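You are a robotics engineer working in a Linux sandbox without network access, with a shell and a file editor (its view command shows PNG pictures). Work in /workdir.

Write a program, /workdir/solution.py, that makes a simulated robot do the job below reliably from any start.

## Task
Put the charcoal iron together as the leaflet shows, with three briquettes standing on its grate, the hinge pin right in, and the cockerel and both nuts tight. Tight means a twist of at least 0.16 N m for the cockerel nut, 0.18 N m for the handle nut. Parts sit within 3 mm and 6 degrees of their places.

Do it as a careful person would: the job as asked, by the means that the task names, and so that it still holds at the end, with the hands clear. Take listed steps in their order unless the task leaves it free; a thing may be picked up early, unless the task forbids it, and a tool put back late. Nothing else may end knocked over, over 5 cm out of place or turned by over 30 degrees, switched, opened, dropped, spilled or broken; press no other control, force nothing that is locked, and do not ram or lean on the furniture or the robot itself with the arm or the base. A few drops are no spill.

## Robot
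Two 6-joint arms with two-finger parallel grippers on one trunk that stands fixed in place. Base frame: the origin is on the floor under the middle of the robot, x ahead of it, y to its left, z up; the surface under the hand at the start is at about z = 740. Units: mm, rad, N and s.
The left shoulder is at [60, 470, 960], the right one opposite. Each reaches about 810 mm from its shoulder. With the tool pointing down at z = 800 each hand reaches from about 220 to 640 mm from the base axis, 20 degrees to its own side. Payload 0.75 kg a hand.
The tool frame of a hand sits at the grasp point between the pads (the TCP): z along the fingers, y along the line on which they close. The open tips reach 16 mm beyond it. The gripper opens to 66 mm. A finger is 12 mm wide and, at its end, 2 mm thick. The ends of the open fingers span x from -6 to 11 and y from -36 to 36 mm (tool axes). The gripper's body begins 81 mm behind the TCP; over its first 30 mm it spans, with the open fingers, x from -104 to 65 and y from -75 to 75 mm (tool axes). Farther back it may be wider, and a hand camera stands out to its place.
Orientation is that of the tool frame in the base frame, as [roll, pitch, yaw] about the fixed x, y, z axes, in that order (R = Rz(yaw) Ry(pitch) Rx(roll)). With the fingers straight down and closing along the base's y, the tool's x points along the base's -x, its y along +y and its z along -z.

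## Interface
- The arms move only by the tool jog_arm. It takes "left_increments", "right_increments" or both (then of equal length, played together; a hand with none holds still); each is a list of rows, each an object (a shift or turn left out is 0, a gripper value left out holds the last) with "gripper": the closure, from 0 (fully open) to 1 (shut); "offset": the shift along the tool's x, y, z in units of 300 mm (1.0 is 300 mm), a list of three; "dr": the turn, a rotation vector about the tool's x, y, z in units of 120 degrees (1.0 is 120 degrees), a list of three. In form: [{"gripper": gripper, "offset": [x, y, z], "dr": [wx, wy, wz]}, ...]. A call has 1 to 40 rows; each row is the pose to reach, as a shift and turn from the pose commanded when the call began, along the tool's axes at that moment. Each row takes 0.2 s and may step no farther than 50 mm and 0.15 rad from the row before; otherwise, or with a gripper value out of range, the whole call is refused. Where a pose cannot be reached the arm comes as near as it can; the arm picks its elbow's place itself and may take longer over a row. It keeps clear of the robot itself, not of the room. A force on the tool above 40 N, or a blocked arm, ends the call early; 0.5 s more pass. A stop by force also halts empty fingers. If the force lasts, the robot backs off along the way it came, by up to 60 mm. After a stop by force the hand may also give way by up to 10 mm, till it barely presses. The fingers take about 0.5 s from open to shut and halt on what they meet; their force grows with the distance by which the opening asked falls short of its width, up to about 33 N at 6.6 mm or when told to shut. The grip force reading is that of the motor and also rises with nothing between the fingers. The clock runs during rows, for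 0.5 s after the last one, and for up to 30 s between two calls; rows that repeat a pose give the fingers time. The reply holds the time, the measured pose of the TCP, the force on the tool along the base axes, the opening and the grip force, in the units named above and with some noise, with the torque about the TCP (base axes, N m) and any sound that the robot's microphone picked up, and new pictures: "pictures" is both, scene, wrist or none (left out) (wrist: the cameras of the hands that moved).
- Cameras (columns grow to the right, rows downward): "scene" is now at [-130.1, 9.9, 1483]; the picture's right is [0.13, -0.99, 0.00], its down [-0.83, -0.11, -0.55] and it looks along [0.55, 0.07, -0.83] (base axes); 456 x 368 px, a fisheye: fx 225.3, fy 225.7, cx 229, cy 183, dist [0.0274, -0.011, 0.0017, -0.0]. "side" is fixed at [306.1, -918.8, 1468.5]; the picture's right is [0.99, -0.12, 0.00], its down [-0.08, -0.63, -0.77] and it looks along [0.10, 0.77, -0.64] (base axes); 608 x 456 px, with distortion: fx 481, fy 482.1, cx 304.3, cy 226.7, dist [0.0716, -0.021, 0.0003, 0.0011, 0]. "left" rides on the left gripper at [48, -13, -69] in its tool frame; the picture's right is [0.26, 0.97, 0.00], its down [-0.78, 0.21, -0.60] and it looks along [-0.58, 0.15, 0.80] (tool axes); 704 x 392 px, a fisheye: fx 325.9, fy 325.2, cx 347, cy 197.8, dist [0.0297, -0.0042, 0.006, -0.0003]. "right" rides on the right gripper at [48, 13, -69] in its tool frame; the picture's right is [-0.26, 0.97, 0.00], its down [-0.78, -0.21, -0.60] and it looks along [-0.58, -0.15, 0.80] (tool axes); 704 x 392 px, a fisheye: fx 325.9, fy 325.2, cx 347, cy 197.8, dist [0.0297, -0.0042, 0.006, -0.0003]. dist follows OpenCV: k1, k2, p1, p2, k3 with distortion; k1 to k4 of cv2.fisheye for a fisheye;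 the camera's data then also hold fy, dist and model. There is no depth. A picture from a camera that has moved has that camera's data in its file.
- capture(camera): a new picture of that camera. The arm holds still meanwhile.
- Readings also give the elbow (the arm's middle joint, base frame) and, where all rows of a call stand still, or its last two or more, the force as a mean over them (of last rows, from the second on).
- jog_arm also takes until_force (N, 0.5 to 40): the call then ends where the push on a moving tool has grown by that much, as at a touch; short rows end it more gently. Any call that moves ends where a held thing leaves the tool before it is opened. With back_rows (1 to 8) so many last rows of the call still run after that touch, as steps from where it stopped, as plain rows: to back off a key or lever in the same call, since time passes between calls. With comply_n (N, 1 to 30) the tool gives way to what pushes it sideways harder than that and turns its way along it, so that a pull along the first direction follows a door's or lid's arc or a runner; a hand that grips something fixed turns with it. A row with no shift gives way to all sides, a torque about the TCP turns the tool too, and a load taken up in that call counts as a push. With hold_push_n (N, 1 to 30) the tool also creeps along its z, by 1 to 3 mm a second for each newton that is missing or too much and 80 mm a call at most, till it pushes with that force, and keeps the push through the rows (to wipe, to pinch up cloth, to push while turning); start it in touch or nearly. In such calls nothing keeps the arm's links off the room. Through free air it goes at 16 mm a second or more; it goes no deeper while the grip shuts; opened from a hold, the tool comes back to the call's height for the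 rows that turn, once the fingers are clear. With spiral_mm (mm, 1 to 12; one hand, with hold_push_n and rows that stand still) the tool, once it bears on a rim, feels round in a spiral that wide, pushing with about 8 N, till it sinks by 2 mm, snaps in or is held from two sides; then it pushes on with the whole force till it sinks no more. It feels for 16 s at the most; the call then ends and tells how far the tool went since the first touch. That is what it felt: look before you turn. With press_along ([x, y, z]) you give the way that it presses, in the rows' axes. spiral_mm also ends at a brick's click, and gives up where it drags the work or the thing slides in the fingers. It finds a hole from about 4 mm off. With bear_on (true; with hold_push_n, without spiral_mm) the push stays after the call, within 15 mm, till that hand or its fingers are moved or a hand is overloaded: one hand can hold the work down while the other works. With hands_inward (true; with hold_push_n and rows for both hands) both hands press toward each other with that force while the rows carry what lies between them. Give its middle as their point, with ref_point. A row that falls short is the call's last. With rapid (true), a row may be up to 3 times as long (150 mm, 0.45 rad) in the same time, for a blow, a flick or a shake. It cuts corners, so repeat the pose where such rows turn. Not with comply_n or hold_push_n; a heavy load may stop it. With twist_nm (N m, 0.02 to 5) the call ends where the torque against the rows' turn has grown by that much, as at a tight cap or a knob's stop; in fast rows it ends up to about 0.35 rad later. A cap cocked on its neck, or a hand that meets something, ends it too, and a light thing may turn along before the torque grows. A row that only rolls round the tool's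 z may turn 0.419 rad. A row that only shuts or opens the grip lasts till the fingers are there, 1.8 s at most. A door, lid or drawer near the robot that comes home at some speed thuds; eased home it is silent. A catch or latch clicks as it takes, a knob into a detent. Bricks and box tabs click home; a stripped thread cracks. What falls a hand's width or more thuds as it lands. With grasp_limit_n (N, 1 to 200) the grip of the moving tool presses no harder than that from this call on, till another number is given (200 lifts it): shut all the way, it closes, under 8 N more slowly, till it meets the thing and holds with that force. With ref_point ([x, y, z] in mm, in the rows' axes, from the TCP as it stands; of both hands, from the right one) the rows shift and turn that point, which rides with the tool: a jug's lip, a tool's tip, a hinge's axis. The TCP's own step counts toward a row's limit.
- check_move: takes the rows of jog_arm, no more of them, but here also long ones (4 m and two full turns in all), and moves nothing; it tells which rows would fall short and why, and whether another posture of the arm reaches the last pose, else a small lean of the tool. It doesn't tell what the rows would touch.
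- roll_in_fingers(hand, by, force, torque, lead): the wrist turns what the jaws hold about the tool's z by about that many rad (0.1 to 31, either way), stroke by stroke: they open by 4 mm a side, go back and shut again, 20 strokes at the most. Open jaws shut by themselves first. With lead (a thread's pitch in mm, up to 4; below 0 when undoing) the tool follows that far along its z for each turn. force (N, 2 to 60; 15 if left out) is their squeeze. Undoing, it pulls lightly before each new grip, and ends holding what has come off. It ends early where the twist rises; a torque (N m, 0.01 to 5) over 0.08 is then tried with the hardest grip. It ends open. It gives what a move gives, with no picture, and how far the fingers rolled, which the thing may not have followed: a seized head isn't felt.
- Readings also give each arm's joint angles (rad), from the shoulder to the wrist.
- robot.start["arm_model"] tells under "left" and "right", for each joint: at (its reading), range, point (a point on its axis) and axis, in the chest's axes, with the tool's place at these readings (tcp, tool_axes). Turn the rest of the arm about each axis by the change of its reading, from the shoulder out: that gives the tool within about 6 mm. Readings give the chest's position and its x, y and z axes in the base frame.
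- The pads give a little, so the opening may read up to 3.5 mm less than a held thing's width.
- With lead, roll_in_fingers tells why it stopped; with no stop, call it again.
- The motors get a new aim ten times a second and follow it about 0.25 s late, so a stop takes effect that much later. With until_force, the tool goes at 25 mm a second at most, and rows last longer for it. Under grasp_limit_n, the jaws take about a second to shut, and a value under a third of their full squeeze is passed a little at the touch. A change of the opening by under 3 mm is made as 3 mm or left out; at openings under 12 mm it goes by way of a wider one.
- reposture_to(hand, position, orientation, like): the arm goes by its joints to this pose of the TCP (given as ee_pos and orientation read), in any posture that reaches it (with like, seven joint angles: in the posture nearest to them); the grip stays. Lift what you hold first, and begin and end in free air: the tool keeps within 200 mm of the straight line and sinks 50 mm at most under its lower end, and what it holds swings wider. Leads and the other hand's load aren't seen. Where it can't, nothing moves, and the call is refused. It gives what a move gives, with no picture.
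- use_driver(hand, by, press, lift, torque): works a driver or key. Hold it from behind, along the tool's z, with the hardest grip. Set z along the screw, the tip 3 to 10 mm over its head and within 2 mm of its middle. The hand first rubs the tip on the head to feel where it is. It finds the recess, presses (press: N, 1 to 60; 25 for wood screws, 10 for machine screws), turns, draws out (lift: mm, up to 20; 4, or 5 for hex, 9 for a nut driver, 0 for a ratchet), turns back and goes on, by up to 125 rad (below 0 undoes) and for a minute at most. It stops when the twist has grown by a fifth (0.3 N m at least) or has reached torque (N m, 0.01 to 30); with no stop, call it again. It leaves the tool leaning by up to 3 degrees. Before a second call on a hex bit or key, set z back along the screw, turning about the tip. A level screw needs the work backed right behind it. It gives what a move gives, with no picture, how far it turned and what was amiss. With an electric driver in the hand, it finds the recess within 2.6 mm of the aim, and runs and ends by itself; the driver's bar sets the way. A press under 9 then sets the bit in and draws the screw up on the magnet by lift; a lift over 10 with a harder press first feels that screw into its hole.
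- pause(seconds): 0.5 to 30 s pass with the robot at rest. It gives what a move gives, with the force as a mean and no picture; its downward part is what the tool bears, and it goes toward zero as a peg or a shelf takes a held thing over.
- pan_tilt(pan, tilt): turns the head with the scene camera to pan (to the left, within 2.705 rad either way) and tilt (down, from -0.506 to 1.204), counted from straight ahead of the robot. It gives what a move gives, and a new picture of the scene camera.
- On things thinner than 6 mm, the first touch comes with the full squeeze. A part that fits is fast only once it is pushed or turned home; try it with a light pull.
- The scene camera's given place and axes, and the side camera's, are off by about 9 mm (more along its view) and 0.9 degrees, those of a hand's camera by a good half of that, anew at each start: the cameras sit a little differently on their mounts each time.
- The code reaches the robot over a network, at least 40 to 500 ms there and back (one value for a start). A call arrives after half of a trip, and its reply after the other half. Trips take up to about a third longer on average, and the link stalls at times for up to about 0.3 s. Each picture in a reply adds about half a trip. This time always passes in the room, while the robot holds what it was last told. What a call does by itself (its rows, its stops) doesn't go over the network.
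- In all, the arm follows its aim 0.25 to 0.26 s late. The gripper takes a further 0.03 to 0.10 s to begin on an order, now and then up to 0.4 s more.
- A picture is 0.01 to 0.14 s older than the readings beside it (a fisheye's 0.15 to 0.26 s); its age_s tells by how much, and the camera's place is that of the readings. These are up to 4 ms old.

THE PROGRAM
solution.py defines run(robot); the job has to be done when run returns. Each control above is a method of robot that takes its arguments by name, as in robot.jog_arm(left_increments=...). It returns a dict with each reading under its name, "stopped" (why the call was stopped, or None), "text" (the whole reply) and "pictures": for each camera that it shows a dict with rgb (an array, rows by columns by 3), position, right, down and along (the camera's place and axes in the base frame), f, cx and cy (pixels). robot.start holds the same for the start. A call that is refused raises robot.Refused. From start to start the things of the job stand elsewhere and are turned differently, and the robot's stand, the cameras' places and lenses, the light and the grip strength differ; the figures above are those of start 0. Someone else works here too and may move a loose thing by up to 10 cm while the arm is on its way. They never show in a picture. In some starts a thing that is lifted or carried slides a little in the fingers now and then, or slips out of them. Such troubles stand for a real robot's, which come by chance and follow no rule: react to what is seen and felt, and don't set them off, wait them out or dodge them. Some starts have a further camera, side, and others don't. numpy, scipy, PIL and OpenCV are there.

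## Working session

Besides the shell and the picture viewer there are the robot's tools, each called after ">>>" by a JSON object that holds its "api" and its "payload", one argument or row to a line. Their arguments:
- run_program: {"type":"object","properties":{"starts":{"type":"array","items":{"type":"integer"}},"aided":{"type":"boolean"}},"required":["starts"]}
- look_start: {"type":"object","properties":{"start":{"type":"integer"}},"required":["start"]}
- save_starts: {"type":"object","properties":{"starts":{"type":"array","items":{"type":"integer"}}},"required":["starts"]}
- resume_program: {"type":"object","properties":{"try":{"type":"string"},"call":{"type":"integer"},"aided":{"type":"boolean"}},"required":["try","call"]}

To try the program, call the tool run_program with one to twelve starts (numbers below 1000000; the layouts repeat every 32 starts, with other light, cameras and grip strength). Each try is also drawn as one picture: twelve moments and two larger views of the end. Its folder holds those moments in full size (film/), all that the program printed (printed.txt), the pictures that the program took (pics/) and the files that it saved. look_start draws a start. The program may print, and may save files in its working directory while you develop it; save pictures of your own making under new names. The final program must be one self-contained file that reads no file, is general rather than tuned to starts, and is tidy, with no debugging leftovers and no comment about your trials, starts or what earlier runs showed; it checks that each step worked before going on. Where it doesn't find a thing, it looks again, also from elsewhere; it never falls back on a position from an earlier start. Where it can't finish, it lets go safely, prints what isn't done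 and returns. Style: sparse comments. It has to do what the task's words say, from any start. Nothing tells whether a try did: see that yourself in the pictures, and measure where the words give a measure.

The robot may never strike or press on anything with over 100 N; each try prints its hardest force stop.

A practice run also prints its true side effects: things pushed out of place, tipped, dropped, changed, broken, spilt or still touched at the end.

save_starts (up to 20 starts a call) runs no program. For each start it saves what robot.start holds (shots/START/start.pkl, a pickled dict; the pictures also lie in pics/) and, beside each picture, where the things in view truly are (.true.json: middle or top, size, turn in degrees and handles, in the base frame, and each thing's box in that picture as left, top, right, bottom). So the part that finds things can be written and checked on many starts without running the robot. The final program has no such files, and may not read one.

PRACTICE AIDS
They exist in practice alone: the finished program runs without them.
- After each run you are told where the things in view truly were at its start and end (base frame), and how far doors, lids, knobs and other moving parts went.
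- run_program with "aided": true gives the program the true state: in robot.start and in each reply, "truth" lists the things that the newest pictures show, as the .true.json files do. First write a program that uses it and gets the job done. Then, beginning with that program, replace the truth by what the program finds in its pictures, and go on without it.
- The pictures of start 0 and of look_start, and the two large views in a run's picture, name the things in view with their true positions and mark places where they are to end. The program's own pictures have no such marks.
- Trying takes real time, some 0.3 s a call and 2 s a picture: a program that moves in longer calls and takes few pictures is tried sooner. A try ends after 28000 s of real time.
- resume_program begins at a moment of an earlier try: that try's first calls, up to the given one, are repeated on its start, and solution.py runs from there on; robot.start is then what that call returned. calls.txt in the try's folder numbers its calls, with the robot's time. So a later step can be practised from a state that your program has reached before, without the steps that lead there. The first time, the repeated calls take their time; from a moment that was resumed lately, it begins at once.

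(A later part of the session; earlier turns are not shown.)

```bash
cd /workdir && cat src/k_job.py
```

```text
# The assembly

class Fitting:
    """A part on its way to its seat, turned by one of the turns that leave it the same."""

    def __init__(self, step, thing, same, body, lid):
        self.step, self.thing, self.same, self.arm = step, thing, same, thing.parent
        self.landmark = lid or body
        self.base = body if step.kind in (PIN, COCKEREL) else self.landmark
        self.origin = shift(z=-RIM * (self.base is lid))
        self.tight = self.slipped = False
        self.pushes, self.turned = 0, 0.0

    @property
    def hold(self):
        return inv(self.thing.local) if self.thing.parent is self.arm else self.thing.grip.T

    def place(self, out):
        return self.origin @ self.step.pose(out) @ self.same

    def aim(self, out):
        return self.base.pose @ self.place(out) @ self.hold

    def wind(self, roll):
        """Turns a nut about its stud so that the wrist holds it with this roll."""
        self.same = turn(Z, self.arm.side * self.arm.solve(self.aim(0))[0][5] / DEG - roll) @ self.same

    @property
    def tip(self):
        return inv(self.same @ self.hold) @ self.step.tip

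    @property
    def way_out(self):
        return self.base.pose[:3, :3] @ self.step.way_out

    @property
    def out(self):
        """How far the part is from its seat."""
        return ((self.thing.pose - self.base.pose @ self.place(0)) @ inv(self.same) @ self.step.tip)[:3, 3] @ self.way_out

    @property
    def astray(self):
        """How far the held part is to the side of where it was sent."""
        return norm(np.cross(self.arm.miss(self.tip), self.way_out))


class Fitter(Hands):
    def sight(self, fit, only=True):
        """Looks at the iron and at what the hand holds, and tells how well the iron shows, from 0 to 1."""
        seen = self.inspect(fit.arm, fit.landmark, only=only)
        if only and fit.base is not fit.landmark:
            self.match(self.last_view, fit.base)
        return seen and self.last_view.seen[fit.landmark].score * self.last_view.seen[fit.landmark].share

    def peek(self, fit):
        """Looks at the iron from two sides, past the fingers and what they hold."""
        arm, seen = fit.arm, False
        moves = np.transpose(mesh(np.arange(-140, 141, 70), np.arange(-140, 141, 70), [25, 70]))
        posts = frame(moves) @ fit.aim(fit.step.entry + 25)
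        free = (arm.solve(posts, arm.weight)[1] > 0.05) & (self.room(arm, posts, arm.gap, arm.held) > 15)
        worth = np.array([ok and self.visible(self.last_view, T, fit.landmark) for T, ok in zip(posts, free)])
        worth = worth / (1 + norm(moves, axis=1) / 300)
        for _ in range(2):
            best = worth.argmax()
            if worth[best] > 60:
                self.travel(arm, posts[best])
                seen |= self.sight(fit, False) > 0
            worth *= norm((moves - moves[best])[:, :2], axis=1) > 130
        return seen

    def watch(self, fit):
        """Has the other hand look from the side at the held part and the iron."""
        worker, arm = fit.arm, self.other(fit.arm)
        point = fit.thing.pose[:3] @ inv(fit.same) @ fit.step.tip[:, 3]
        own = point - (worker.pose @ worker.mount)[:3, 3]
        self.screens = [(hand_shape(round(worker.gap), worker.side, carry(inv(worker.pose), worker.elbow)), worker.pose)]
        try:
            def worth(T):
                apart = worker.side * (carry(T, -HAND * Z) - carry(worker.pose, -HAND * Z))[1] > 170
                across = norm(np.cross(unit(own), unit(point - (T @ arm.mount)[:3, 3])))
                if not apart or self.room(arm, T[None], OPEN)[0] < 35:
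                    return 0
                return across ** 2 * np.sqrt(self.visible(view, T, fit.thing) * self.visible(view, T, fit.landmark))

            arm.grip(OPEN)
            view = self.snap(arm)
            post = max(islice(self.outlooks(arm, point, 190, slant=60), 120), key=worth, default=None)
            if post is not None and worth(post) > 20:
                self.parked.discard(arm)
                self.go(arm, post, rest=3, pictures="wrist")
                worker.take(arm.reply)
                view = self.snap(arm)
                TRACE(self, 'watch', fit)
                if self.spot(view, fit.landmark):
                    self.unsettle(fit.thing, 0.7, 1)
                    self.spot(view, fit.thing)
                TRACE(self, 'look', view, [fit.landmark, fit.thing], True)
                TRACE(self, 'watch', fit)
                self.park(arm)
                worker.take(arm.reply)
        finally:
            self.screens = []

    def approach(self, fit):
        """Brings a held part to where it is about to mate."""
        arm, entry = fit.arm, fit.step.entry
        self.travel(arm, fit.aim(entry + 25))
        shown = self.sight(fit, False)
        hidden = shown < (0.25 if fit.landmark.kind is COVER or fit.step.kind is COVER else 0.11)
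        if hidden:
            if not self.peek(fit) and not shown:
                self.lose(fit.base.root)
                raise Trouble("the iron is not where it was")
            self.go(arm, fit.aim(entry + 25), rest=3)
        for out in (13, 6.5):
            arm.tune()
            self.glide(arm, fit.aim(entry + out), 8, rest=3, pictures="wrist" if out < 10 or not hidden else "none")
            if not hidden:
                self.sight(fit)
            elif out < 10:
                self.inspect(arm, only=True)
        arm.tune()
        if fit.thing.fumbles or fit.step.kind is PIN:
            self.watch(fit)
        self.line_up(fit, entry + 3)

    def line_up(self, fit, out):
        """Comes to rest short of the seat, and does so anew till the soft joints stand where they should."""
        arm = fit.arm
        for _ in range(4):
            self.glide(arm, fit.aim(out), 4)
            arm.tune()
            TRACE(self, 'approach', arm, arm.miss(fit.tip))
            if fit.astray < 1.1 and abs(fit.out - out) < 2:
                return
            self.glide(arm, fit.aim(out + 6), 4)
            arm.tune()

    def feel(self, fit, out, radius):
        """Circles under a light push, so that the part finds its way in."""
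        a = np.linspace(0, 6 * np.pi, 22)[1:]
        r = radius * np.interp(a, np.pi * np.array([0, 4, 5.4, 6]), [0.25, 1, 1, 0])
        u = unit(np.cross(fit.way_out, fit.base.pose[:3, 0]))
        circles = np.outer(r * np.cos(a), u) + np.outer(r * np.sin(a), np.cross(u, fit.way_out))
        moves = frame(circles)
        if fit.step.kind is COVER and out < 11:  # its tongue is between the lugs, so only its nose can go sideways
            swings = shift(0.6 * r * np.sin(a)) @ turn(Z, r * np.cos(a) / FRONT_STUD / DEG)
            moves = fit.base.pose @ swings @ inv(fit.base.pose)
        fit.arm.play(fit.arm.solve(moves @ fit.aim(out))[0], rest=2)
        self.require_free(fit.arm)

    def slide(self, fit, start, end):
        """Pushes a held part along its way, at first by a short step, and tells how far from its seat it has got."""
        step, arm = fit.step, fit.arm
        second = max(start - min(step.stride, 4), end)
        for out in [start, *np.linspace(second, end, int(np.ceil((second - end) / step.stride)) + 1)]:
            self.glide(arm, fit.aim(out), 4 if out >= second else 0.3 * step.stride + 1)
            TRACE(self, 'slide', arm, out, arm.miss(fit.tip), fit.out - out)
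            for radius in (2, 3.5):
                if fit.out > out + 3:
                    self.feel(fit, max(out, fit.out - 5), radius)
                    self.glide(arm, fit.aim(max(out, fit.out - 5)), 4)
                    TRACE(self, 'felt', arm, out, arm.miss(fit.tip), fit.out - out)
            if fit.astray > 5 and step.kind is not PIN:
                self.withdraw(fit, "went astray")
            if fit.out > out + 6 or (fit.out > out + 3.5 and out == second):
                break
        return fit.out

    def withdraw(self, fit, why):
        fit.thing.fumbles += 1
        self.glide(fit.arm, fit.aim(fit.step.entry + 15), 8)
        raise Trouble(f"the {fit.step.kind.name} {why}")

    def push_home(self, fit, start):
        arm, step = fit.arm, fit.step
        out, near = self.slide(fit, start, step.drop or 4), step.drop + (7 if step.kind is BRIQUETTE else 3.5)
        for again in (False, True):
            if out < 9 and not step.drop and (out > near or not again):
                if again:
                    self.feel(fit, out - 5, 3.5)
                out = self.bear(arm, fit.aim(0), fit.tip, fit.way_out, (1, 3.5, 6, 8.5)[:3 if step.kind is PIN else 4])
        if out > near:
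            self.withdraw(fit, f"stuck {out:.0f} mm from its seat")
        fit.slipped = arm.emptied
        self.let_go(arm, fit.thing.grip.release, fit.way_out)
        self.attach(fit)
        self.rise(arm, 22 + step.entry * step.way_out[2])

    def attach(self, fit):
        """From here on the part counts as lying in its seat, in the grip that it was last held in."""
        kind, T = fit.step.kind, fit.same @ fit.hold @ inv(fit.thing.grip.T)
        fit.same = turn(Z, heading(T[:, 0])) if kind in STROKES else min(kind.same, key=lambda S: norm((S - T)[:3, :3]))
        fit.arm.held = None
        play = ((0.4, 0.5, 0.1), (0.05, 0.05, 0.3)) if kind is COVER else ((1, 1, 0.3), (0.2, 0.2, 0.7))
        self.put(fit.thing, fit.base, fit.place(0), *play)

    def screw(self, fit, degrees, **options):
        """Turns a held nut clockwise about its own axis, wherever in the fingers that lies."""
        arm = fit.arm
        arm.regain_step()
        start = forward(arm.side, arm.goal)
        axis = frame((start @ fit.tip)[:3, 3])
        turns = turn(Z, -np.linspace(0, degrees, int(abs(degrees) / 6) + 2)[1:])
        arm.play(arm.solve(axis @ turns @ inv(axis) @ start)[0], rest=2, **options)
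        fit.wind(arm.wrist)

    def start_thread(self, fit):
        """Sets a nut on its stud, gives it a first turn, and tries with a light pull whether the thread has caught."""
        arm, entry = fit.arm, fit.step.entry
        for radius in (0, 2, 3.5):
            if radius:
                self.feel(fit, fit.out - 5, radius)
            self.bear(arm, fit.aim(entry - 4), fit.tip, Z, np.arange(0, entry, 2.5))
            if fit.out < entry - 2:
                break
        else:
            self.withdraw(fit, "did not go on its stud")
        self.screw(fit, 2 * WIND, twist_nm=TWIST)
        cocked, out, there = arm.halted, fit.out, arm.pose
        self.glide(arm, shift(z=4.5) @ there, 3)
        TRACE(self, 'pulled', arm, cocked, out, fit.out - out)
        if cocked or fit.out > out + 2.2:
            self.screw(fit, -WIND - arm.wrist)
            self.withdraw(fit, "did not catch on its thread")
        self.glide(arm, shift(z=-1) @ there, 3)

    def tighten(self, fit):
        """Turns a held nut stroke by stroke, at first briskly, till its twist has stopped the wrist twice running."""
        arm, thing = fit.arm, fit.thing
        (sweep, lift, opening), resisted, drift = STROKES[thing.kind], False, np.zeros(3)
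        self.attach(fit)
        for _ in range(int(360 / sweep * fit.step.entry)):
            arm.grip(opening)
            if arm.wrist > WIND - 50:
                if lift or not arm.in_step:
                    self.rise(arm, lift, rest=0, pictures="none")
                arm.roll(-min(sweep, arm.wrist + WIND), rest=0)
            fit.wind(arm.wrist)
            self.glide(arm, frame(drift) @ fit.aim(1.5), 10, rest=1)
            if arm.miss()[2] < -9:
                break
            self.close(arm, thing.kind, thing.grip)
            stroke = min(WIND - arm.wrist, sweep)
            fit.turned += stroke
            arm.roll(stroke, 21 if fit.turned < 3.6 * 360 and not resisted else 8, twist_nm=TWIST)
            TRACE(self, 'stroke', arm, arm.wrist, arm.miss(), str(arm.reply[arm.name + '_ft_torque']), arm.halted, drift)
            fit.wind(arm.wrist)
            thing.local, drift = fit.place(0), drift - 0.35 * arm.miss() * [1, 1, 0]
            before, resisted = resisted, "torque grew" in (arm.reply["stopped"] or "")
            fit.tight = before and resisted
            if fit.tight or (arm.halted and not resisted):
                break
        arm.grip(opening)
        self.rise(arm, 20 + lift)
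        self.unsettle(fit.base, 1.5, 1)

    def gauge(self, fit, limit):
        """How far from its seat a part is seen to be, from several sides if that seems too far; None if it is unseen."""
        arm, thing, views, out = fit.arm, fit.thing, [], None

        def suppose(guess):
            out, fit.same = guess
            self.put(thing, fit.base, frame(out * fit.step.way_out) @ fit.place(0), 1 + 2 * abs(fit.way_out),
                     (1.5, 1.5, 6 if thing.kind in STROKES else 1.5))
            seen = self.match(views[-1], thing, use=False)
            return seen.good * seen.score * seen.count / (seen.count + 30) - 0.04 * (out > 0)

        while len(views) < 3 and (out is None or out > limit):
            if views:
                posts = list(islice(self.outlooks(arm, thing.centre, 170, views, 40), 25))
                self.travel(arm, max(posts, key=lambda T: self.visible(views[-1], T, thing), default=arm.pose), OPEN)
            views.append(self.snap(arm))
            self.spot(views[-1], fit.landmark)
            turns = turn(Z, np.arange(0, 360 if thing.kind is COCKEREL and len(views) > 1 else 1, 15)) @ fit.same
            suppose(max(product(np.arange(0, fit.step.entry + 5, 6), turns), key=suppose))
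            seen = self.match(views[-1], thing)
            TRACE(self, 'look', views[-1], [thing], seen)
            TRACE(self, 'seated', thing, untwist(fit.origin @ inv(fit.place(0) @ inv(fit.step.seat @ fit.same)) @ thing.local @ inv(fit.place(0))) * [0, 0, 0, 1, 1, 1] + np.r_[((thing.local - fit.place(0)) @ inv(fit.same) @ fit.step.tip)[:3, 3], 0, 0, 0], seen)
            if seen.good and seen.score > 0.38:
                out = fit.out
        return out

    def confirm(self, fit):
        """Tells whether a part that was let go is home. If not, it is taken again and pushed or turned on."""
        step, thing = fit.step, fit.thing
        limit = 1.5 if step.kind is PIN else step.drop + 2.5
        out = self.gauge(fit, limit)
        if out is None:
            self.lose(thing)
            self.recover_lost()
            if fit.slipped or step.kind not in self.missing():
                raise Trouble(f"the {step.kind.name} has fallen off")
            fit.thing = self.add(step.kind, np.eye(4), 0, 0)
            fit.thing.grip, thing = thing.grip, fit.thing
            self.attach(fit)
        home = out is None or out < limit + 2.5 * fit.pushes
        if home and (fit.tight or step.kind not in STROKES):
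            self.attach(fit)
            self.match(self.last_view, thing)
            return True
        fit.pushes += 1
        self.grasp(thing, fit.arm, thing.grip, np.eye(4))
        if step.kind in STROKES:
            self.tighten(fit)
        else:
            self.push_home(fit, max(fit.out - 5, step.drop or 4))
        return False


class Job(Fitter):
    def __init__(self, robot):
        super().__init__(robot)
        self.surveyed, self.placed, self.bench = False, False, None
        self.fitted, self.pending, self.examined, self.awkward = [], None, [], []
        self.setbacks = Trouble, robot.Refused

    def body(self):
        body = self.need(BODY)
        for thing in self.fitted:
            if thing.parent not in self.things:
                thing.parent = body
        return body

    def goal(self, kind, body_pose):
        return body_pose @ next(step for step in STEPS[len(self.fitted):] if step.kind is kind).seat

    def clear_away(self, thing, body_pose):
        """Sets a thing down where it is out of the way."""
        for _ in range(6):
            chain = self.plan(thing, self.goal(thing.kind, body_pose))
            TRACE(self, 'plan', thing, chain)
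            if thing.parent:
                self.set_down(thing, chain[1].pose if chain else self.anywhere(thing))
                if not chain or len(chain) == 2 or thing not in self.things:
                    return
            elif chain:
                self.take(thing, chain[0])
            else:
                raise Trouble(f"the {thing.kind.name} cannot be moved aside")

    def place_body(self):
        """Takes one step toward having the body where both arms can work on it; true once it is there."""
        for arm in self.arms:
            if arm.held:
                self.clear_away(arm.held, self.body().pose)
        body = self.body()
        if self.bench is None:
            self.bench = self.bench_costs(STEPS[max(len(self.fitted), COVER_STEP + 1):])
            if not self.lidded():
                later = np.minimum(self.bench, 2 + minimum_filter(self.bench, (7, 19, 1), mode="nearest"))
                self.bench = later + self.bench_costs(STEPS[len(self.fitted):COVER_STEP + 1])
        moves = self.plan_drags(body.pose, self.bench + spoilt(self.awkward), {key for key, n in self.failures.items() if n > 1.2})
        TRACE(self, 'drags', body, moves)
        end = moves[-1].path[-1] if moves else body.pose
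        self.reserved = [carry(T, BODY.shape.corners * [1.1, 1.3, 1]) for move in moves for T in move.path]
        crowds = [[t for i, t in enumerate(self.loose_things()) if move.crowd >> i & 1] for move in moves]
        hemmed = self.hemmed_in(end) if self.lidded() else []
        self.reserved.append(carry(end, WIDE_BERTH if hemmed else ELBOW_ROOM))
        movable = next((t for crowd in [*crowds, hemmed] for t in crowd if self.plan(t, self.goal(t.kind, end))), None)
        if movable:
            self.clear_away(movable, end)
        elif moves and crowds[0]:
            self.stuck += crowds[0]
        elif hemmed and not moves and len(self.awkward) < 3:
            self.awkward.append(body.pose)
        else:
            self.stuck = []
            for move in moves[:1]:
                self.drag(body, move)
            return not moves
        return False

    def make_way(self, step, thing):
        """Does something about a part that no way leads from to its seat."""
        body = self.body()
        goal = body.pose @ step.seat
        others = [t for t in self.loose_things() if t is not thing]
        for link in self.plan(thing, goal, body.pose @ step.way @ inv(goal), others) or ():
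            for other in others:
                if link.gaps[other] < 1.5:
                    self.reserved.append(carry(other.pose, other.shape.corners))
                    return self.clear_away(other, body.pose)
        if thing.kind in (SHIELD, HANDLE) and not self.within_reach(thing):
            return self.rake(thing)
        if step.number <= SHIELD_STEP and thing in self.examined:
            self.awkward.append(body.pose)
            self.placed, self.bench = False, None
        self.examined.append(thing)
        self.margin = -1
        self.examine(thing)
        raise Trouble(f"no way was found to bring the {step.kind.name} to its seat")

    def advance(self, step):
        """Takes one step toward having a part in its seat."""
        thing, body = self.need(step.kind), self.body()
        goal = body.pose @ step.seat
        way = body.pose @ step.way @ inv(goal)
        chain = self.plan(thing, goal, way)
        TRACE(self, 'plan', thing, chain)
        if chain is None and thing.parent:
            self.clear_away(thing, body.pose)
        elif chain is None:
            self.make_way(step, thing)
        elif thing.parent is None:
            self.take(thing, chain[0])
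        elif len(chain) > 2:
            self.set_down(thing, chain[1].pose)
        else:
            self.fit(Fitting(step, thing, chain[1].same, body, self.lidded()))

    def fit(self, fit):
        if fit.step.kind in STROKES:
            fit.wind(-WIND)
            self.approach(fit)
            self.start_thread(fit)
            self.pending = fit
            self.tighten(fit)
        else:
            self.approach(fit)
            self.pending = fit
            self.push_home(fit, fit.step.entry - 5)

    def act(self):
        """Does the next thing that there is to do."""
        if not self.surveyed:
            self.first_survey()
            self.surveyed = True
        elif self.pending:
            if self.confirm(self.pending):
                self.fitted.append(self.pending.thing)
                self.pending, self.margin = None, MARGIN
                if self.fitted[-1].kind is COVER:
                    self.placed, self.bench = False, None
        elif not self.placed:
            self.placed = self.place_body()
        else:
            self.advance(STEPS[len(self.fitted)])

    def recover(self):
        for body in self.all(BODY):
            self.unsettle(body, 2, 1.5)
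        for arm in self.arms:
            if arm.emptied:
                self.lose(arm.held)
                arm.grip(20)
        if self.pending and self.pending.thing.parent is not self.pending.base:
            self.pending = None

    def work(self):
        """Tells whether all steps were done; each gets a limited number of actions and second tries."""
        actions, troubles = Counter(), Counter()
        while (done := len(self.fitted)) < len(STEPS) and actions[done] < 45 and troubles[done] < 8:
            TRACE(self, 'step')
            actions[done] += 1
            try:
                self.act()
            except self.setbacks as trouble:
                print("Trying again:", trouble)
                troubles[done] += 1
                self.recover()
        return done == len(STEPS)

    def retire(self):
        """Puts down whatever is still held, and takes the hands away."""
        for arm in self.arms:
            for _ in range(3):
                with suppress(*self.setbacks):
                    self.recover()
                    if arm.held:
                        self.clear_away(arm.held, self.body().pose)
                    self.park(arm)


def run(robot):
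    job = Job(robot)
    finished = job.work()
    job.retire()
    if finished:
        print("The iron is put together.")
    else:
        print("Not done:", ", ".join(step.kind.name for step in STEPS[len(job.fitted):]))
```

```bash
cd /workdir && cat src/a_geom.py src/b_shape.py src/c_parts.py
```

```text
"""Assembles the charcoal iron with two arms, guided by the cameras on the hands.

The parts' edges are fitted in the pictures, and one Kalman filter follows the parts' poses together with
the errors of the arms' joints and camera mounts. Lengths are in mm, poses are 4 x 4 matrices.
"""
import copy
from collections import Counter
from contextlib import suppress
from functools import lru_cache
from itertools import islice, product
from types import SimpleNamespace

import cv2
import numpy as np
from scipy.ndimage import minimum_filter, uniform_filter
from scipy.spatial import ConvexHull
from scipy.spatial.transform import Rotation

DEG = np.pi / 180
X, Y, Z = np.eye(3)
TABLE = 740.0
norm = np.linalg.norm


class Trouble(Exception):
    """A step did not work."""


# Geometry

def unit(v):
    return v / (norm(v, axis=-1, keepdims=True) + 1e-12)


def frame(p=(0, 0, 0), R=None):
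    T = np.zeros(np.shape(p)[:-1] + (4, 4)) + np.eye(4)
    T[..., :3, 3] = p
    if R is not None:
        T[..., :3, :3] = R
    return T


def shift(x=0.0, y=0.0, z=0.0):
    return frame(np.stack(np.broadcast_arrays(x, y, z), -1))


def skew(v):
    return np.array([[0, -v[2], v[1]], [v[2], 0, -v[0]], [-v[1], v[0], 0]])


def turn(axis, degrees):
    a = np.asarray(degrees)[..., None, None] * DEG
    K = skew(axis)
    return frame(np.zeros(a.shape[:-2] + (3,)), np.eye(3) + np.sin(a) * K + (1 - np.cos(a)) * (K @ K))


def twist(v):
    return frame(v[..., :3], Rotation.from_rotvec(v[..., 3:]).as_matrix())


def untwist(T):
    return np.concatenate([T[..., :3, 3], Rotation.from_matrix(T[..., :3, :3]).as_rotvec()], -1)


def inv(T):
    R = np.swapaxes(T[..., :3, :3], -1, -2)
    return frame(-(R @ T[..., :3, 3:])[..., 0], R)


def carry(T, P):
    P = np.asarray(P)
    return P @ np.swapaxes(T[..., :3, :3], -1, -2) + (T[..., None, :3, 3] if P.ndim > 1 else T[..., :3, 3])


def adjoint(T):
    R = T[:3, :3]
    return np.block([[R, skew(T[:3, 3]) @ R], [np.zeros((3, 3)), R]])


def heading(v):
    return np.arctan2(v[..., 1], v[..., 0]) / DEG


def wrap(degrees):
    return (degrees + 180) % 360 - 180


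def angle(a, b):
    return np.arccos(np.clip((unit(a) * unit(b)).sum(-1), -1, 1)) / DEG


def blend(A, B, t):
    return A @ twist(untwist(inv(A) @ B) * np.asarray(t)[..., None])


def spread(mm, degrees):
    return np.diag(np.r_[np.broadcast_to(mm, 3), np.broadcast_to(degrees, 3) * DEG] ** 2)


def mesh(*ranges):
    return [a.ravel() for a in np.meshgrid(*ranges, indexing="ij")]


# Shapes

class Piece:
    """A stack of outlines (counter-clockwise about the stacking direction) joined by facets."""

    def __init__(self, rings, tone, solid=True, drawn=True):
        r = np.array(rings, float)
        nxt = np.roll(r, -1, 1)
        side = unit(np.cross(nxt[1:] - r[:-1], r[1:] - nxt[:-1]))
        cap = unit(np.cross(r - r[:, :1], nxt - r[:, :1]).sum(1))
        faces = np.concatenate([np.broadcast_to(-cap[0], side[:1].shape), side,
                                np.broadcast_to(cap[-1], side[:1].shape)])
        around = np.stack([r, nxt, faces[:-1], faces[1:]], 2).reshape(-1, 4, 3)
        along = np.stack([r[:-1], r[1:], np.roll(side, 1, 1), side], 2).reshape(-1, 4, 3)
        self.edges = np.concatenate([around, along])
        if callable(drawn):
            self.edges = self.edges[drawn(self.edges[:, :2].mean(1))]
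        elif not drawn:
            self.edges = self.edges[:0]
        self.sharp = (self.edges[:, 2] * self.edges[:, 3]).sum(1) < 0.78
        self.points = r.reshape(-1, 3) if solid else None
        self.tone = tone

    def moved(self, T):
        self.edges = np.concatenate([carry(T, self.edges[:, :2]), self.edges[:, 2:] @ T[:3, :3].T], 1)
        if self.points is not None:
            self.points = carry(T, self.points)
        return self


def prism(outline, z0, z1, tone, **options):
    return Piece([[(x, y, z) for x, y in outline] for z in (z0, z1)], tone, **options)


def box(xs, ys, zs, tone, **options):
    (a, b), (c, d) = sorted(xs), sorted(ys)
    return prism([(a, c), (b, c), (b, d), (a, d)], *zs, tone, **options)


def circle(radius, n=20, x=0.0, y=0.0):
    a = np.arange(n) * 2 * np.pi / n
    return np.c_[x + radius * np.cos(a), y + radius * np.sin(a)]


def lathe(profile, tone, n=20, x=0.0, y=0.0, **options):
    return Piece([np.c_[circle(r, n, x, y), np.full(n, z)] for r, z in profile], tone, **options)


def mark(outline, z, tone, closed=True):
    """A line on a face that looks along +z, such as a hole's rim."""
    piece = prism(outline, z - 1, z, tone, solid=False)
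    n = len(outline)
    piece.edges = piece.edges[n:2 * n - (not closed)]
    piece.edges[:, 2] = Z
    piece.sharp = np.ones(len(piece.edges), bool)
    return piece


class Shape:
    def __init__(self, pieces):
        self.pieces = pieces
        self.edges = np.concatenate([p.edges for p in pieces])
        self.sharp = np.concatenate([p.sharp for p in pieces])
        self.tone = np.concatenate([np.full(len(p.edges), p.tone) for p in pieces])
        self.hulls = [ConvexHull(p.points) for p in pieces if p.points is not None]
        planes = [np.unique(h.equations.round(4), axis=0) for h in self.hulls]
        self.planes = np.concatenate(planes).astype(np.float32)
        self.first = np.cumsum([0] + [len(p) for p in planes[:-1]])
        self.corners = np.concatenate([h.points[h.vertices] for h in self.hulls])
        self.centre = (self.corners.min(0) + self.corners.max(0)) / 2
        self.half = np.ptp(self.corners, axis=0) / 2
        self.radius = norm(self.corners - self.centre, axis=1).max()

    @lru_cache(None)
    def skin(self, pitch):
        """Points all over the surface, about pitch apart."""
        points = [self.corners]
        for hull in self.hulls:
            for a, b, c in hull.points[hull.simplices]:
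                n = int(1.5 * max(norm(b - a), norm(c - b), norm(a - c)) / pitch) + 1
                i, j = np.tril_indices(n + 1)
                points.append(a + np.outer(i / n, b - a) + np.outer(j / n, c - b))
        points = np.concatenate(points)
        points = points[self.depth(points) > -0.5]
        points = points[np.argsort(-norm(points - self.centre, axis=1))]
        return points[np.unique(np.round(points / pitch), axis=0, return_index=True)[1]]

    def depth(self, P):
        """Roughly the distance of points from the shape, negative inside."""
        d = np.float32(P) @ self.planes[:, :3].T + self.planes[:, 3]
        return np.maximum.reduceat(d, self.first, axis=1).min(1)

    def distance(self, P):
        """The least distance of each set of points from the shape, a lower bound where it is large."""
        d = (abs(P - self.centre) - self.half).max(-1)
        near = d < 24
        if near.any():
            d[near] = np.maximum(d[near], self.depth(P[near]))
        return d.min(-1)

    def hides(self, eye, P, grow=-0.25, reach=1.0):
        """Whether the shape lies between the eye and each point."""
        ray = P - eye
        t = np.clip(ray @ (self.centre - eye) / (ray * ray).sum(1), 0, reach)
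        near = norm(eye + ray * t[:, None] - self.centre, axis=1) < self.radius + max(grow, 0)
        out = np.zeros(len(P), bool)
        if near.any():
            rate = np.float32(ray[near]) @ self.planes[:, :3].T
            rate[rate == 0] = 1e-9
            t = np.float32(grow - self.planes[:, :3] @ eye - self.planes[:, 3]) / rate
            enter = np.maximum.reduceat(np.where(rate < 0, t, 0), self.first, axis=1)
            leave = np.minimum.reduceat(np.where(rate > 0, t, reach), self.first, axis=1)
            out[near] = (np.maximum(enter, 0) < np.minimum(leave, reach)).any(1)
        return out

    def seen_edges(self, eye, pitch):
        """Points on the edges that show from the eye, about pitch (rad) apart."""
        a, b, n1, n2 = self.edges.transpose(1, 0, 2)
        sight = eye - (a + b) / 2
        f1, f2 = (n1 * sight).sum(1) > 0, (n2 * sight).sum(1) > 0
        use = np.flatnonzero((f1 != f2) | (self.sharp & f1))
        seen = norm(np.cross(b - a, unit(sight)), axis=1) / norm(sight, axis=1)
        ends = np.cumsum(seen[use]) / pitch
        at = np.arange(0.5, ends[-1], 1.0) if len(use) else np.zeros(0)
        k = np.searchsorted(ends, at)
        e = use[k]
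        t = 1 - (ends[k] - at) * pitch / seen[e]
        P = a[e] + (b - a)[e] * t[:, None]
        out = unit(np.cross((b - a)[e], P - eye))
        out *= np.where((out * (n1 + n2)[e]).sum(1) < 0, -1, 1)[:, None]
        keep = ~self.hides(eye, P)
        beyond = P + out * norm(P - eye, axis=1)[:, None] * 0.005
        rim = (f1 != f2)[e] & ~self.hides(eye, beyond, 0, 9)
        return SimpleNamespace(P=P[keep], out=out[keep], rim=rim[keep], tone=self.tone[e][keep])


# The parts. The iron's frame has its origin under the rear wall, x toward the nose and z up.

IRON, STEEL, BRASS, RED, WOOD, BARE, BORE = range(7)
STATIONS = np.array([0, 24.8, 63.7, 104.2, 134.7, 164.7, 195.3, 220])
WIDTHS = np.array([43.8, 49.8, 53.7, 52.8, 47.7, 36.7, 19.3, 1.3])
SOLE, FLOOR, RIM, WALL, DECK, LID = 7.8, 11.8, 78.2, 4.0, 166.7, 2.8
BAYS = np.array([29.7, 77.6, 125.4])
HINGE_X, HINGE_Z, LUG = -12.9, 86.5, 41.7
FRONT_STUD, FRONT_TOP = 189.0, 92.4
STUDS, STUD_TOP = (30.0, 140.0), 102.3
SHORT, LONG = 20.0, 38.0
BIRD = np.array([
    (3.2, 14.8), (4.4, 20.4), (16.2, 29.6), (14.6, 37.2), (18.9, 36.2), (14.9, 44.9), (19.6, 43.0), (17.2, 49.0),
    (11.1, 51.2), (5.6, 45.5), (3.6, 36.7), (-1.4, 33.6), (-7.0, 37.5), (-9.1, 44.1), (-10.0, 52.9), (-15.2, 53.8),
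    (-19.1, 51.8), (-18.4, 48.0), (-22.4, 45.6), (-17.7, 44.1), (-17.6, 40.9), (-15.7, 39.1), (-15.8, 30.5),
    (-12.3, 23.3), (-5.7, 18.9), (-4.7, 13.9)])
BOTH = (-1, 1)


def half_width(x):
    return np.interp(x, STATIONS, WIDTHS)


def mirrored(x, w):
    return np.r_[np.c_[x, -np.array(w)], np.c_[x, w][::-1]]


def wall_piece(a, b, side, z, **options):
    u, v = half_width([a, b])
    outline = np.array([(a, u - WALL), (b, v - WALL), (b, v), (a, u)]) * [1, side]
    return prism(outline[::side], z, RIM, IRON, **options)


def body_shape():
    def top(middle):
        return middle[:, 2] > RIM - 1

    outline = mirrored(STATIONS, WIDTHS)
    nose = np.r_[DECK, STATIONS[6:]]
    pieces = [prism(outline, SOLE, RIM - 5, IRON, solid=False, drawn=lambda middle: middle[:, 2] < RIM - 12),
              prism(outline, 0, SOLE, STEEL, drawn=False),
              prism(mirrored(nose, half_width(nose)), SOLE, RIM, IRON, drawn=top),
              box((0, WALL), (-WIDTHS[0], WIDTHS[0]), (SOLE, RIM), IRON, drawn=top),
              lathe([(2.8, RIM), (2.8, FRONT_TOP)], STEEL, 12, FRONT_STUD),
              box((-7.2, 0), (-17, 17), (9.5, 16.5), IRON),
              mark(circle(11, 16, 34.5), 0, IRON).moved(turn(Y, -90))]
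    notches = 21 + 20.96 * np.arange(7)
    for s in BOTH:
        pieces += [box((-21.6, 0), (s * 34.2, s * LUG), (65, 95), IRON),
                   box((-7.2, 0), (s * 17, s * 26), (9.5, 46.4), IRON)]
        pieces += [mark(circle(3.65, 12, HINGE_X, s * HINGE_Z), y, IRON).moved(turn(X, 90 * s)) for y in (-34.2, LUG)]
        pieces += [wall_piece(a, b, s, SOLE, drawn=False) for a, b in zip(STATIONS, np.r_[STATIONS[1:5], DECK])]
        pieces += [wall_piece(a, b, s, RIM - 5, solid=False, drawn=top)
                   for a, b in zip(np.r_[WALL, notches + 6], np.r_[notches - 6, DECK])]
    return Shape(pieces)


def lid_shape():
    return Shape([prism(mirrored(STATIONS, WIDTHS), 0, LID, IRON),
                  box((-21, 0), (-32.8, 32.8), (0, 15.5), IRON),
                  box((65.8, 107.7), (-8.9, 8.9), (LID, 16.5), IRON, drawn=False),
                  mark(circle(4.4, 12, FRONT_STUD + 0.3), LID, IRON),
                  *(lathe([(2.8, LID), (2.8, STUD_TOP)], STEEL, 12, x) for x in STUDS),
                  *(mark(circle(3.5, 12, -13.1, s * 7.8), 32.8, IRON).moved(turn(X, 90 * s)) for s in BOTH)])


def grate_shape():
    outline = mirrored([0.7, 19.1, 58.4, 99, 129.7, 160], [39, 44.1, 48.2, 47.3, 42.1, 29.6])
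    slots = np.add.outer(BAYS, [-11.9, 0, 11.9]).ravel()
    return Shape([prism(outline, 5.9, 9.5, IRON), prism(outline * [0.9, 0.8] + [8, 0], 0, 5.9, IRON, drawn=False),
                  *(box((x - 1.8, x + 1.8), (-12.6, 12.6), (9.5, top), IRON)
                    for x, top in ((5.2, 15.3), (53.4, 56), (101.7, 56), (149.9, 15.3))),
                  *(box((3.5, 151.5), (s * 22.1, s * 23.8), (9.5, 13.3), IRON) for s in BOTH),
                  *(mark(mirrored([x - 2.6, x + 2.6], [19.3, 19.3]), 9.5, IRON) for x in slots)])


def briquette_shape():
    return Shape([lathe([(19, 0), (19, 44)], IRON, 6), mark(circle(4.5, 12), 44, IRON)])


def shutter_shape():
    return Shape([prism(mirrored([0, 2.6, 46], [18.2, 20.8, 20.8]), 0, 2.6, BRASS),
                  box((34.3, 45.6), (-8.8, 8.8), (2.6, 12.5), BRASS)])


def pin_shape():
    return Shape([lathe([(6, 0), (8, 2), (8, 16)], BRASS), lathe([(2.45, 16), (2.45, 99), (1.2, 104)], STEEL, 12)])


def cockerel_shape():
    lobes = [0, 1, 24, 25], [1, 2, 11, 22, 23, 24], [2, 3, 5, 7, 8, 9, 10, 11], [11, 12, 13, 21, 22], \
        [13, 14, 15, 16, 17, 19, 21]
    bird = [prism(BIRD, -3.5, 3.5, BRASS, solid=False)] + [prism(BIRD[i], -3.5, 3.5, BRASS, drawn=False) for i in lobes]
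    return Shape([*(piece.moved(turn(X, 90)) for piece in bird),
                  lathe([(12.5, 0), (12.5, 4.4), (10.8, 9.5), (6.8, 14.9)], BRASS),
                  mark(circle(4), 0, BRASS).moved(turn(X, 180))])


def sleeve_shape(length):
    return Shape([lathe([(8.1, 0), (8.1, length)], STEEL), mark(circle(3.45), length, STEEL),
                  mark(circle(3.45), 0, STEEL).moved(turn(X, 180))])


def shield_shape():
    a = np.linspace(0, np.pi / 2, 6)
    corner = np.c_[55.7 + 18.3 * np.cos(a), 8.7 + 18.3 * np.sin(a)]
    half = np.r_[corner, corner[::-1] * [-1, 1]]
    return Shape([prism(np.r_[half, -half], 0, 2, BRASS), *(mark(circle(3.6, 12, s * 55), 2, BRASS) for s in BOTH)])


def handle_shape():
    grip = lathe([(11.6 - 2.2 * u * u, 39.5 * u) for u in np.linspace(-1, 1, 7)], RED)
    return Shape([grip.moved(shift(z=11.5) @ turn(Y, 90)),
                  *(box((s * 39.5, s * 72), (-11.5, 11.5), (0, 23), RED) for s in BOTH),
                  *(mark(circle(4.4, 12, s * 55.4), 23, RED) for s in BOTH)])


def nut_shape():
    return Shape([lathe([(7.7, 0), (7.7, 5.8)], BRASS), lathe([(12.95, 5.8), (12.95, 13.4), (11.95, 14.8)], BRASS),
                  mark(circle(3), 14.8, BRASS)])


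def board_shape():
    return Shape([box((-80, 80), (-125, 125), (0, 8), WOOD), box((15.5, 73.5), (10.2, 30.2), (8, 23.7), WOOD),
                  box((65.8, 76.6), (-79, -61.2), (8, 16.1), WOOD),
                  *(lathe([(2.7, 8), (2.7, 17.3)], WOOD, 8, -55, y) for y in range(-100, 101, 50))])


def stand_shape():
    return Shape([box((-50, 50), (-35, 35), (0, 6), WOOD), *(box((s * 26, s * 34), (-35, 35), (6, 18), WOOD) for s in BOTH)])


def leaflet_shape():
    side = [(0, 0), (200, 0), (129, 265), (122, 268), (-3, 3)]
    return Shape([prism(side, -207, 207, STEEL, drawn=False).moved(turn(X, 90))])


@lru_cache(None)
def finger_shape(gap):
    side = np.array([(8.4, 16), (19.7, -39.5), (26.8, -46.7), (28.8, -52.9), (28.4, -59.6), (26.8, -65.4),
                     (24, -81), (-26, -81), (-20.6, -39.5), (-1.5, 16)])
    inner = gap / 2 + 0.09 * (16 - side[:, 1])
    outer = gap / 2 + np.where(side[:, 1] > 0, 1.9, 25.3 + 0.32 * (-39.5 - side[:, 1]))
    pieces = []
    for s in BOTH:
        rings = np.array([np.c_[side[:, 0], s * y, side[:, 1]] for y in (inner, outer)])[::s]
        pieces += [Piece(rings, IRON, solid=False, drawn=lambda middle: middle[:, 2] > -64),
                   Piece(rings[:, [0, 1, 8, 9]], IRON, drawn=False), Piece(rings[:, 1:9], IRON, drawn=False)]
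    return Shape(pieces)


@lru_cache(None)
def palm_shape(side):
    bracket = prism([(-106, -150), (-26, -160), (-26, -81), (-50, -81), (-106, -92)], -24, 24, IRON).moved(turn(X, 90))
    return Shape([box((-26, 26), (-76, 76), (-125, -81), IRON), box((-35, 35), (-35, 35), (-215, -125), IRON), bracket,
                  box((36, 64), (0, side * 26), (-92, -60), IRON)])


def hand_shape(gap, side, elbow):
    """A hand with its forearm, which leads to the elbow."""
    wrist = np.array([0, 0, -200.0])
    along = unit(elbow - wrist)
    across = unit(np.cross(along, Y))
    forearm = lathe([(45, -45), (45, 300)], IRON, 8).moved(frame(wrist, np.c_[across, np.cross(along, across), along]))
    return Shape([*finger_shape(gap).pieces, *palm_shape(side).pieces, forearm])


PLATFORM = Shape([box((-400, 182), (-640, 640), (TABLE, 835), IRON),
                  *(lathe([(80, 835), (80, 1000)], IRON, 12, 60, s * 470) for s in BOTH)])
```

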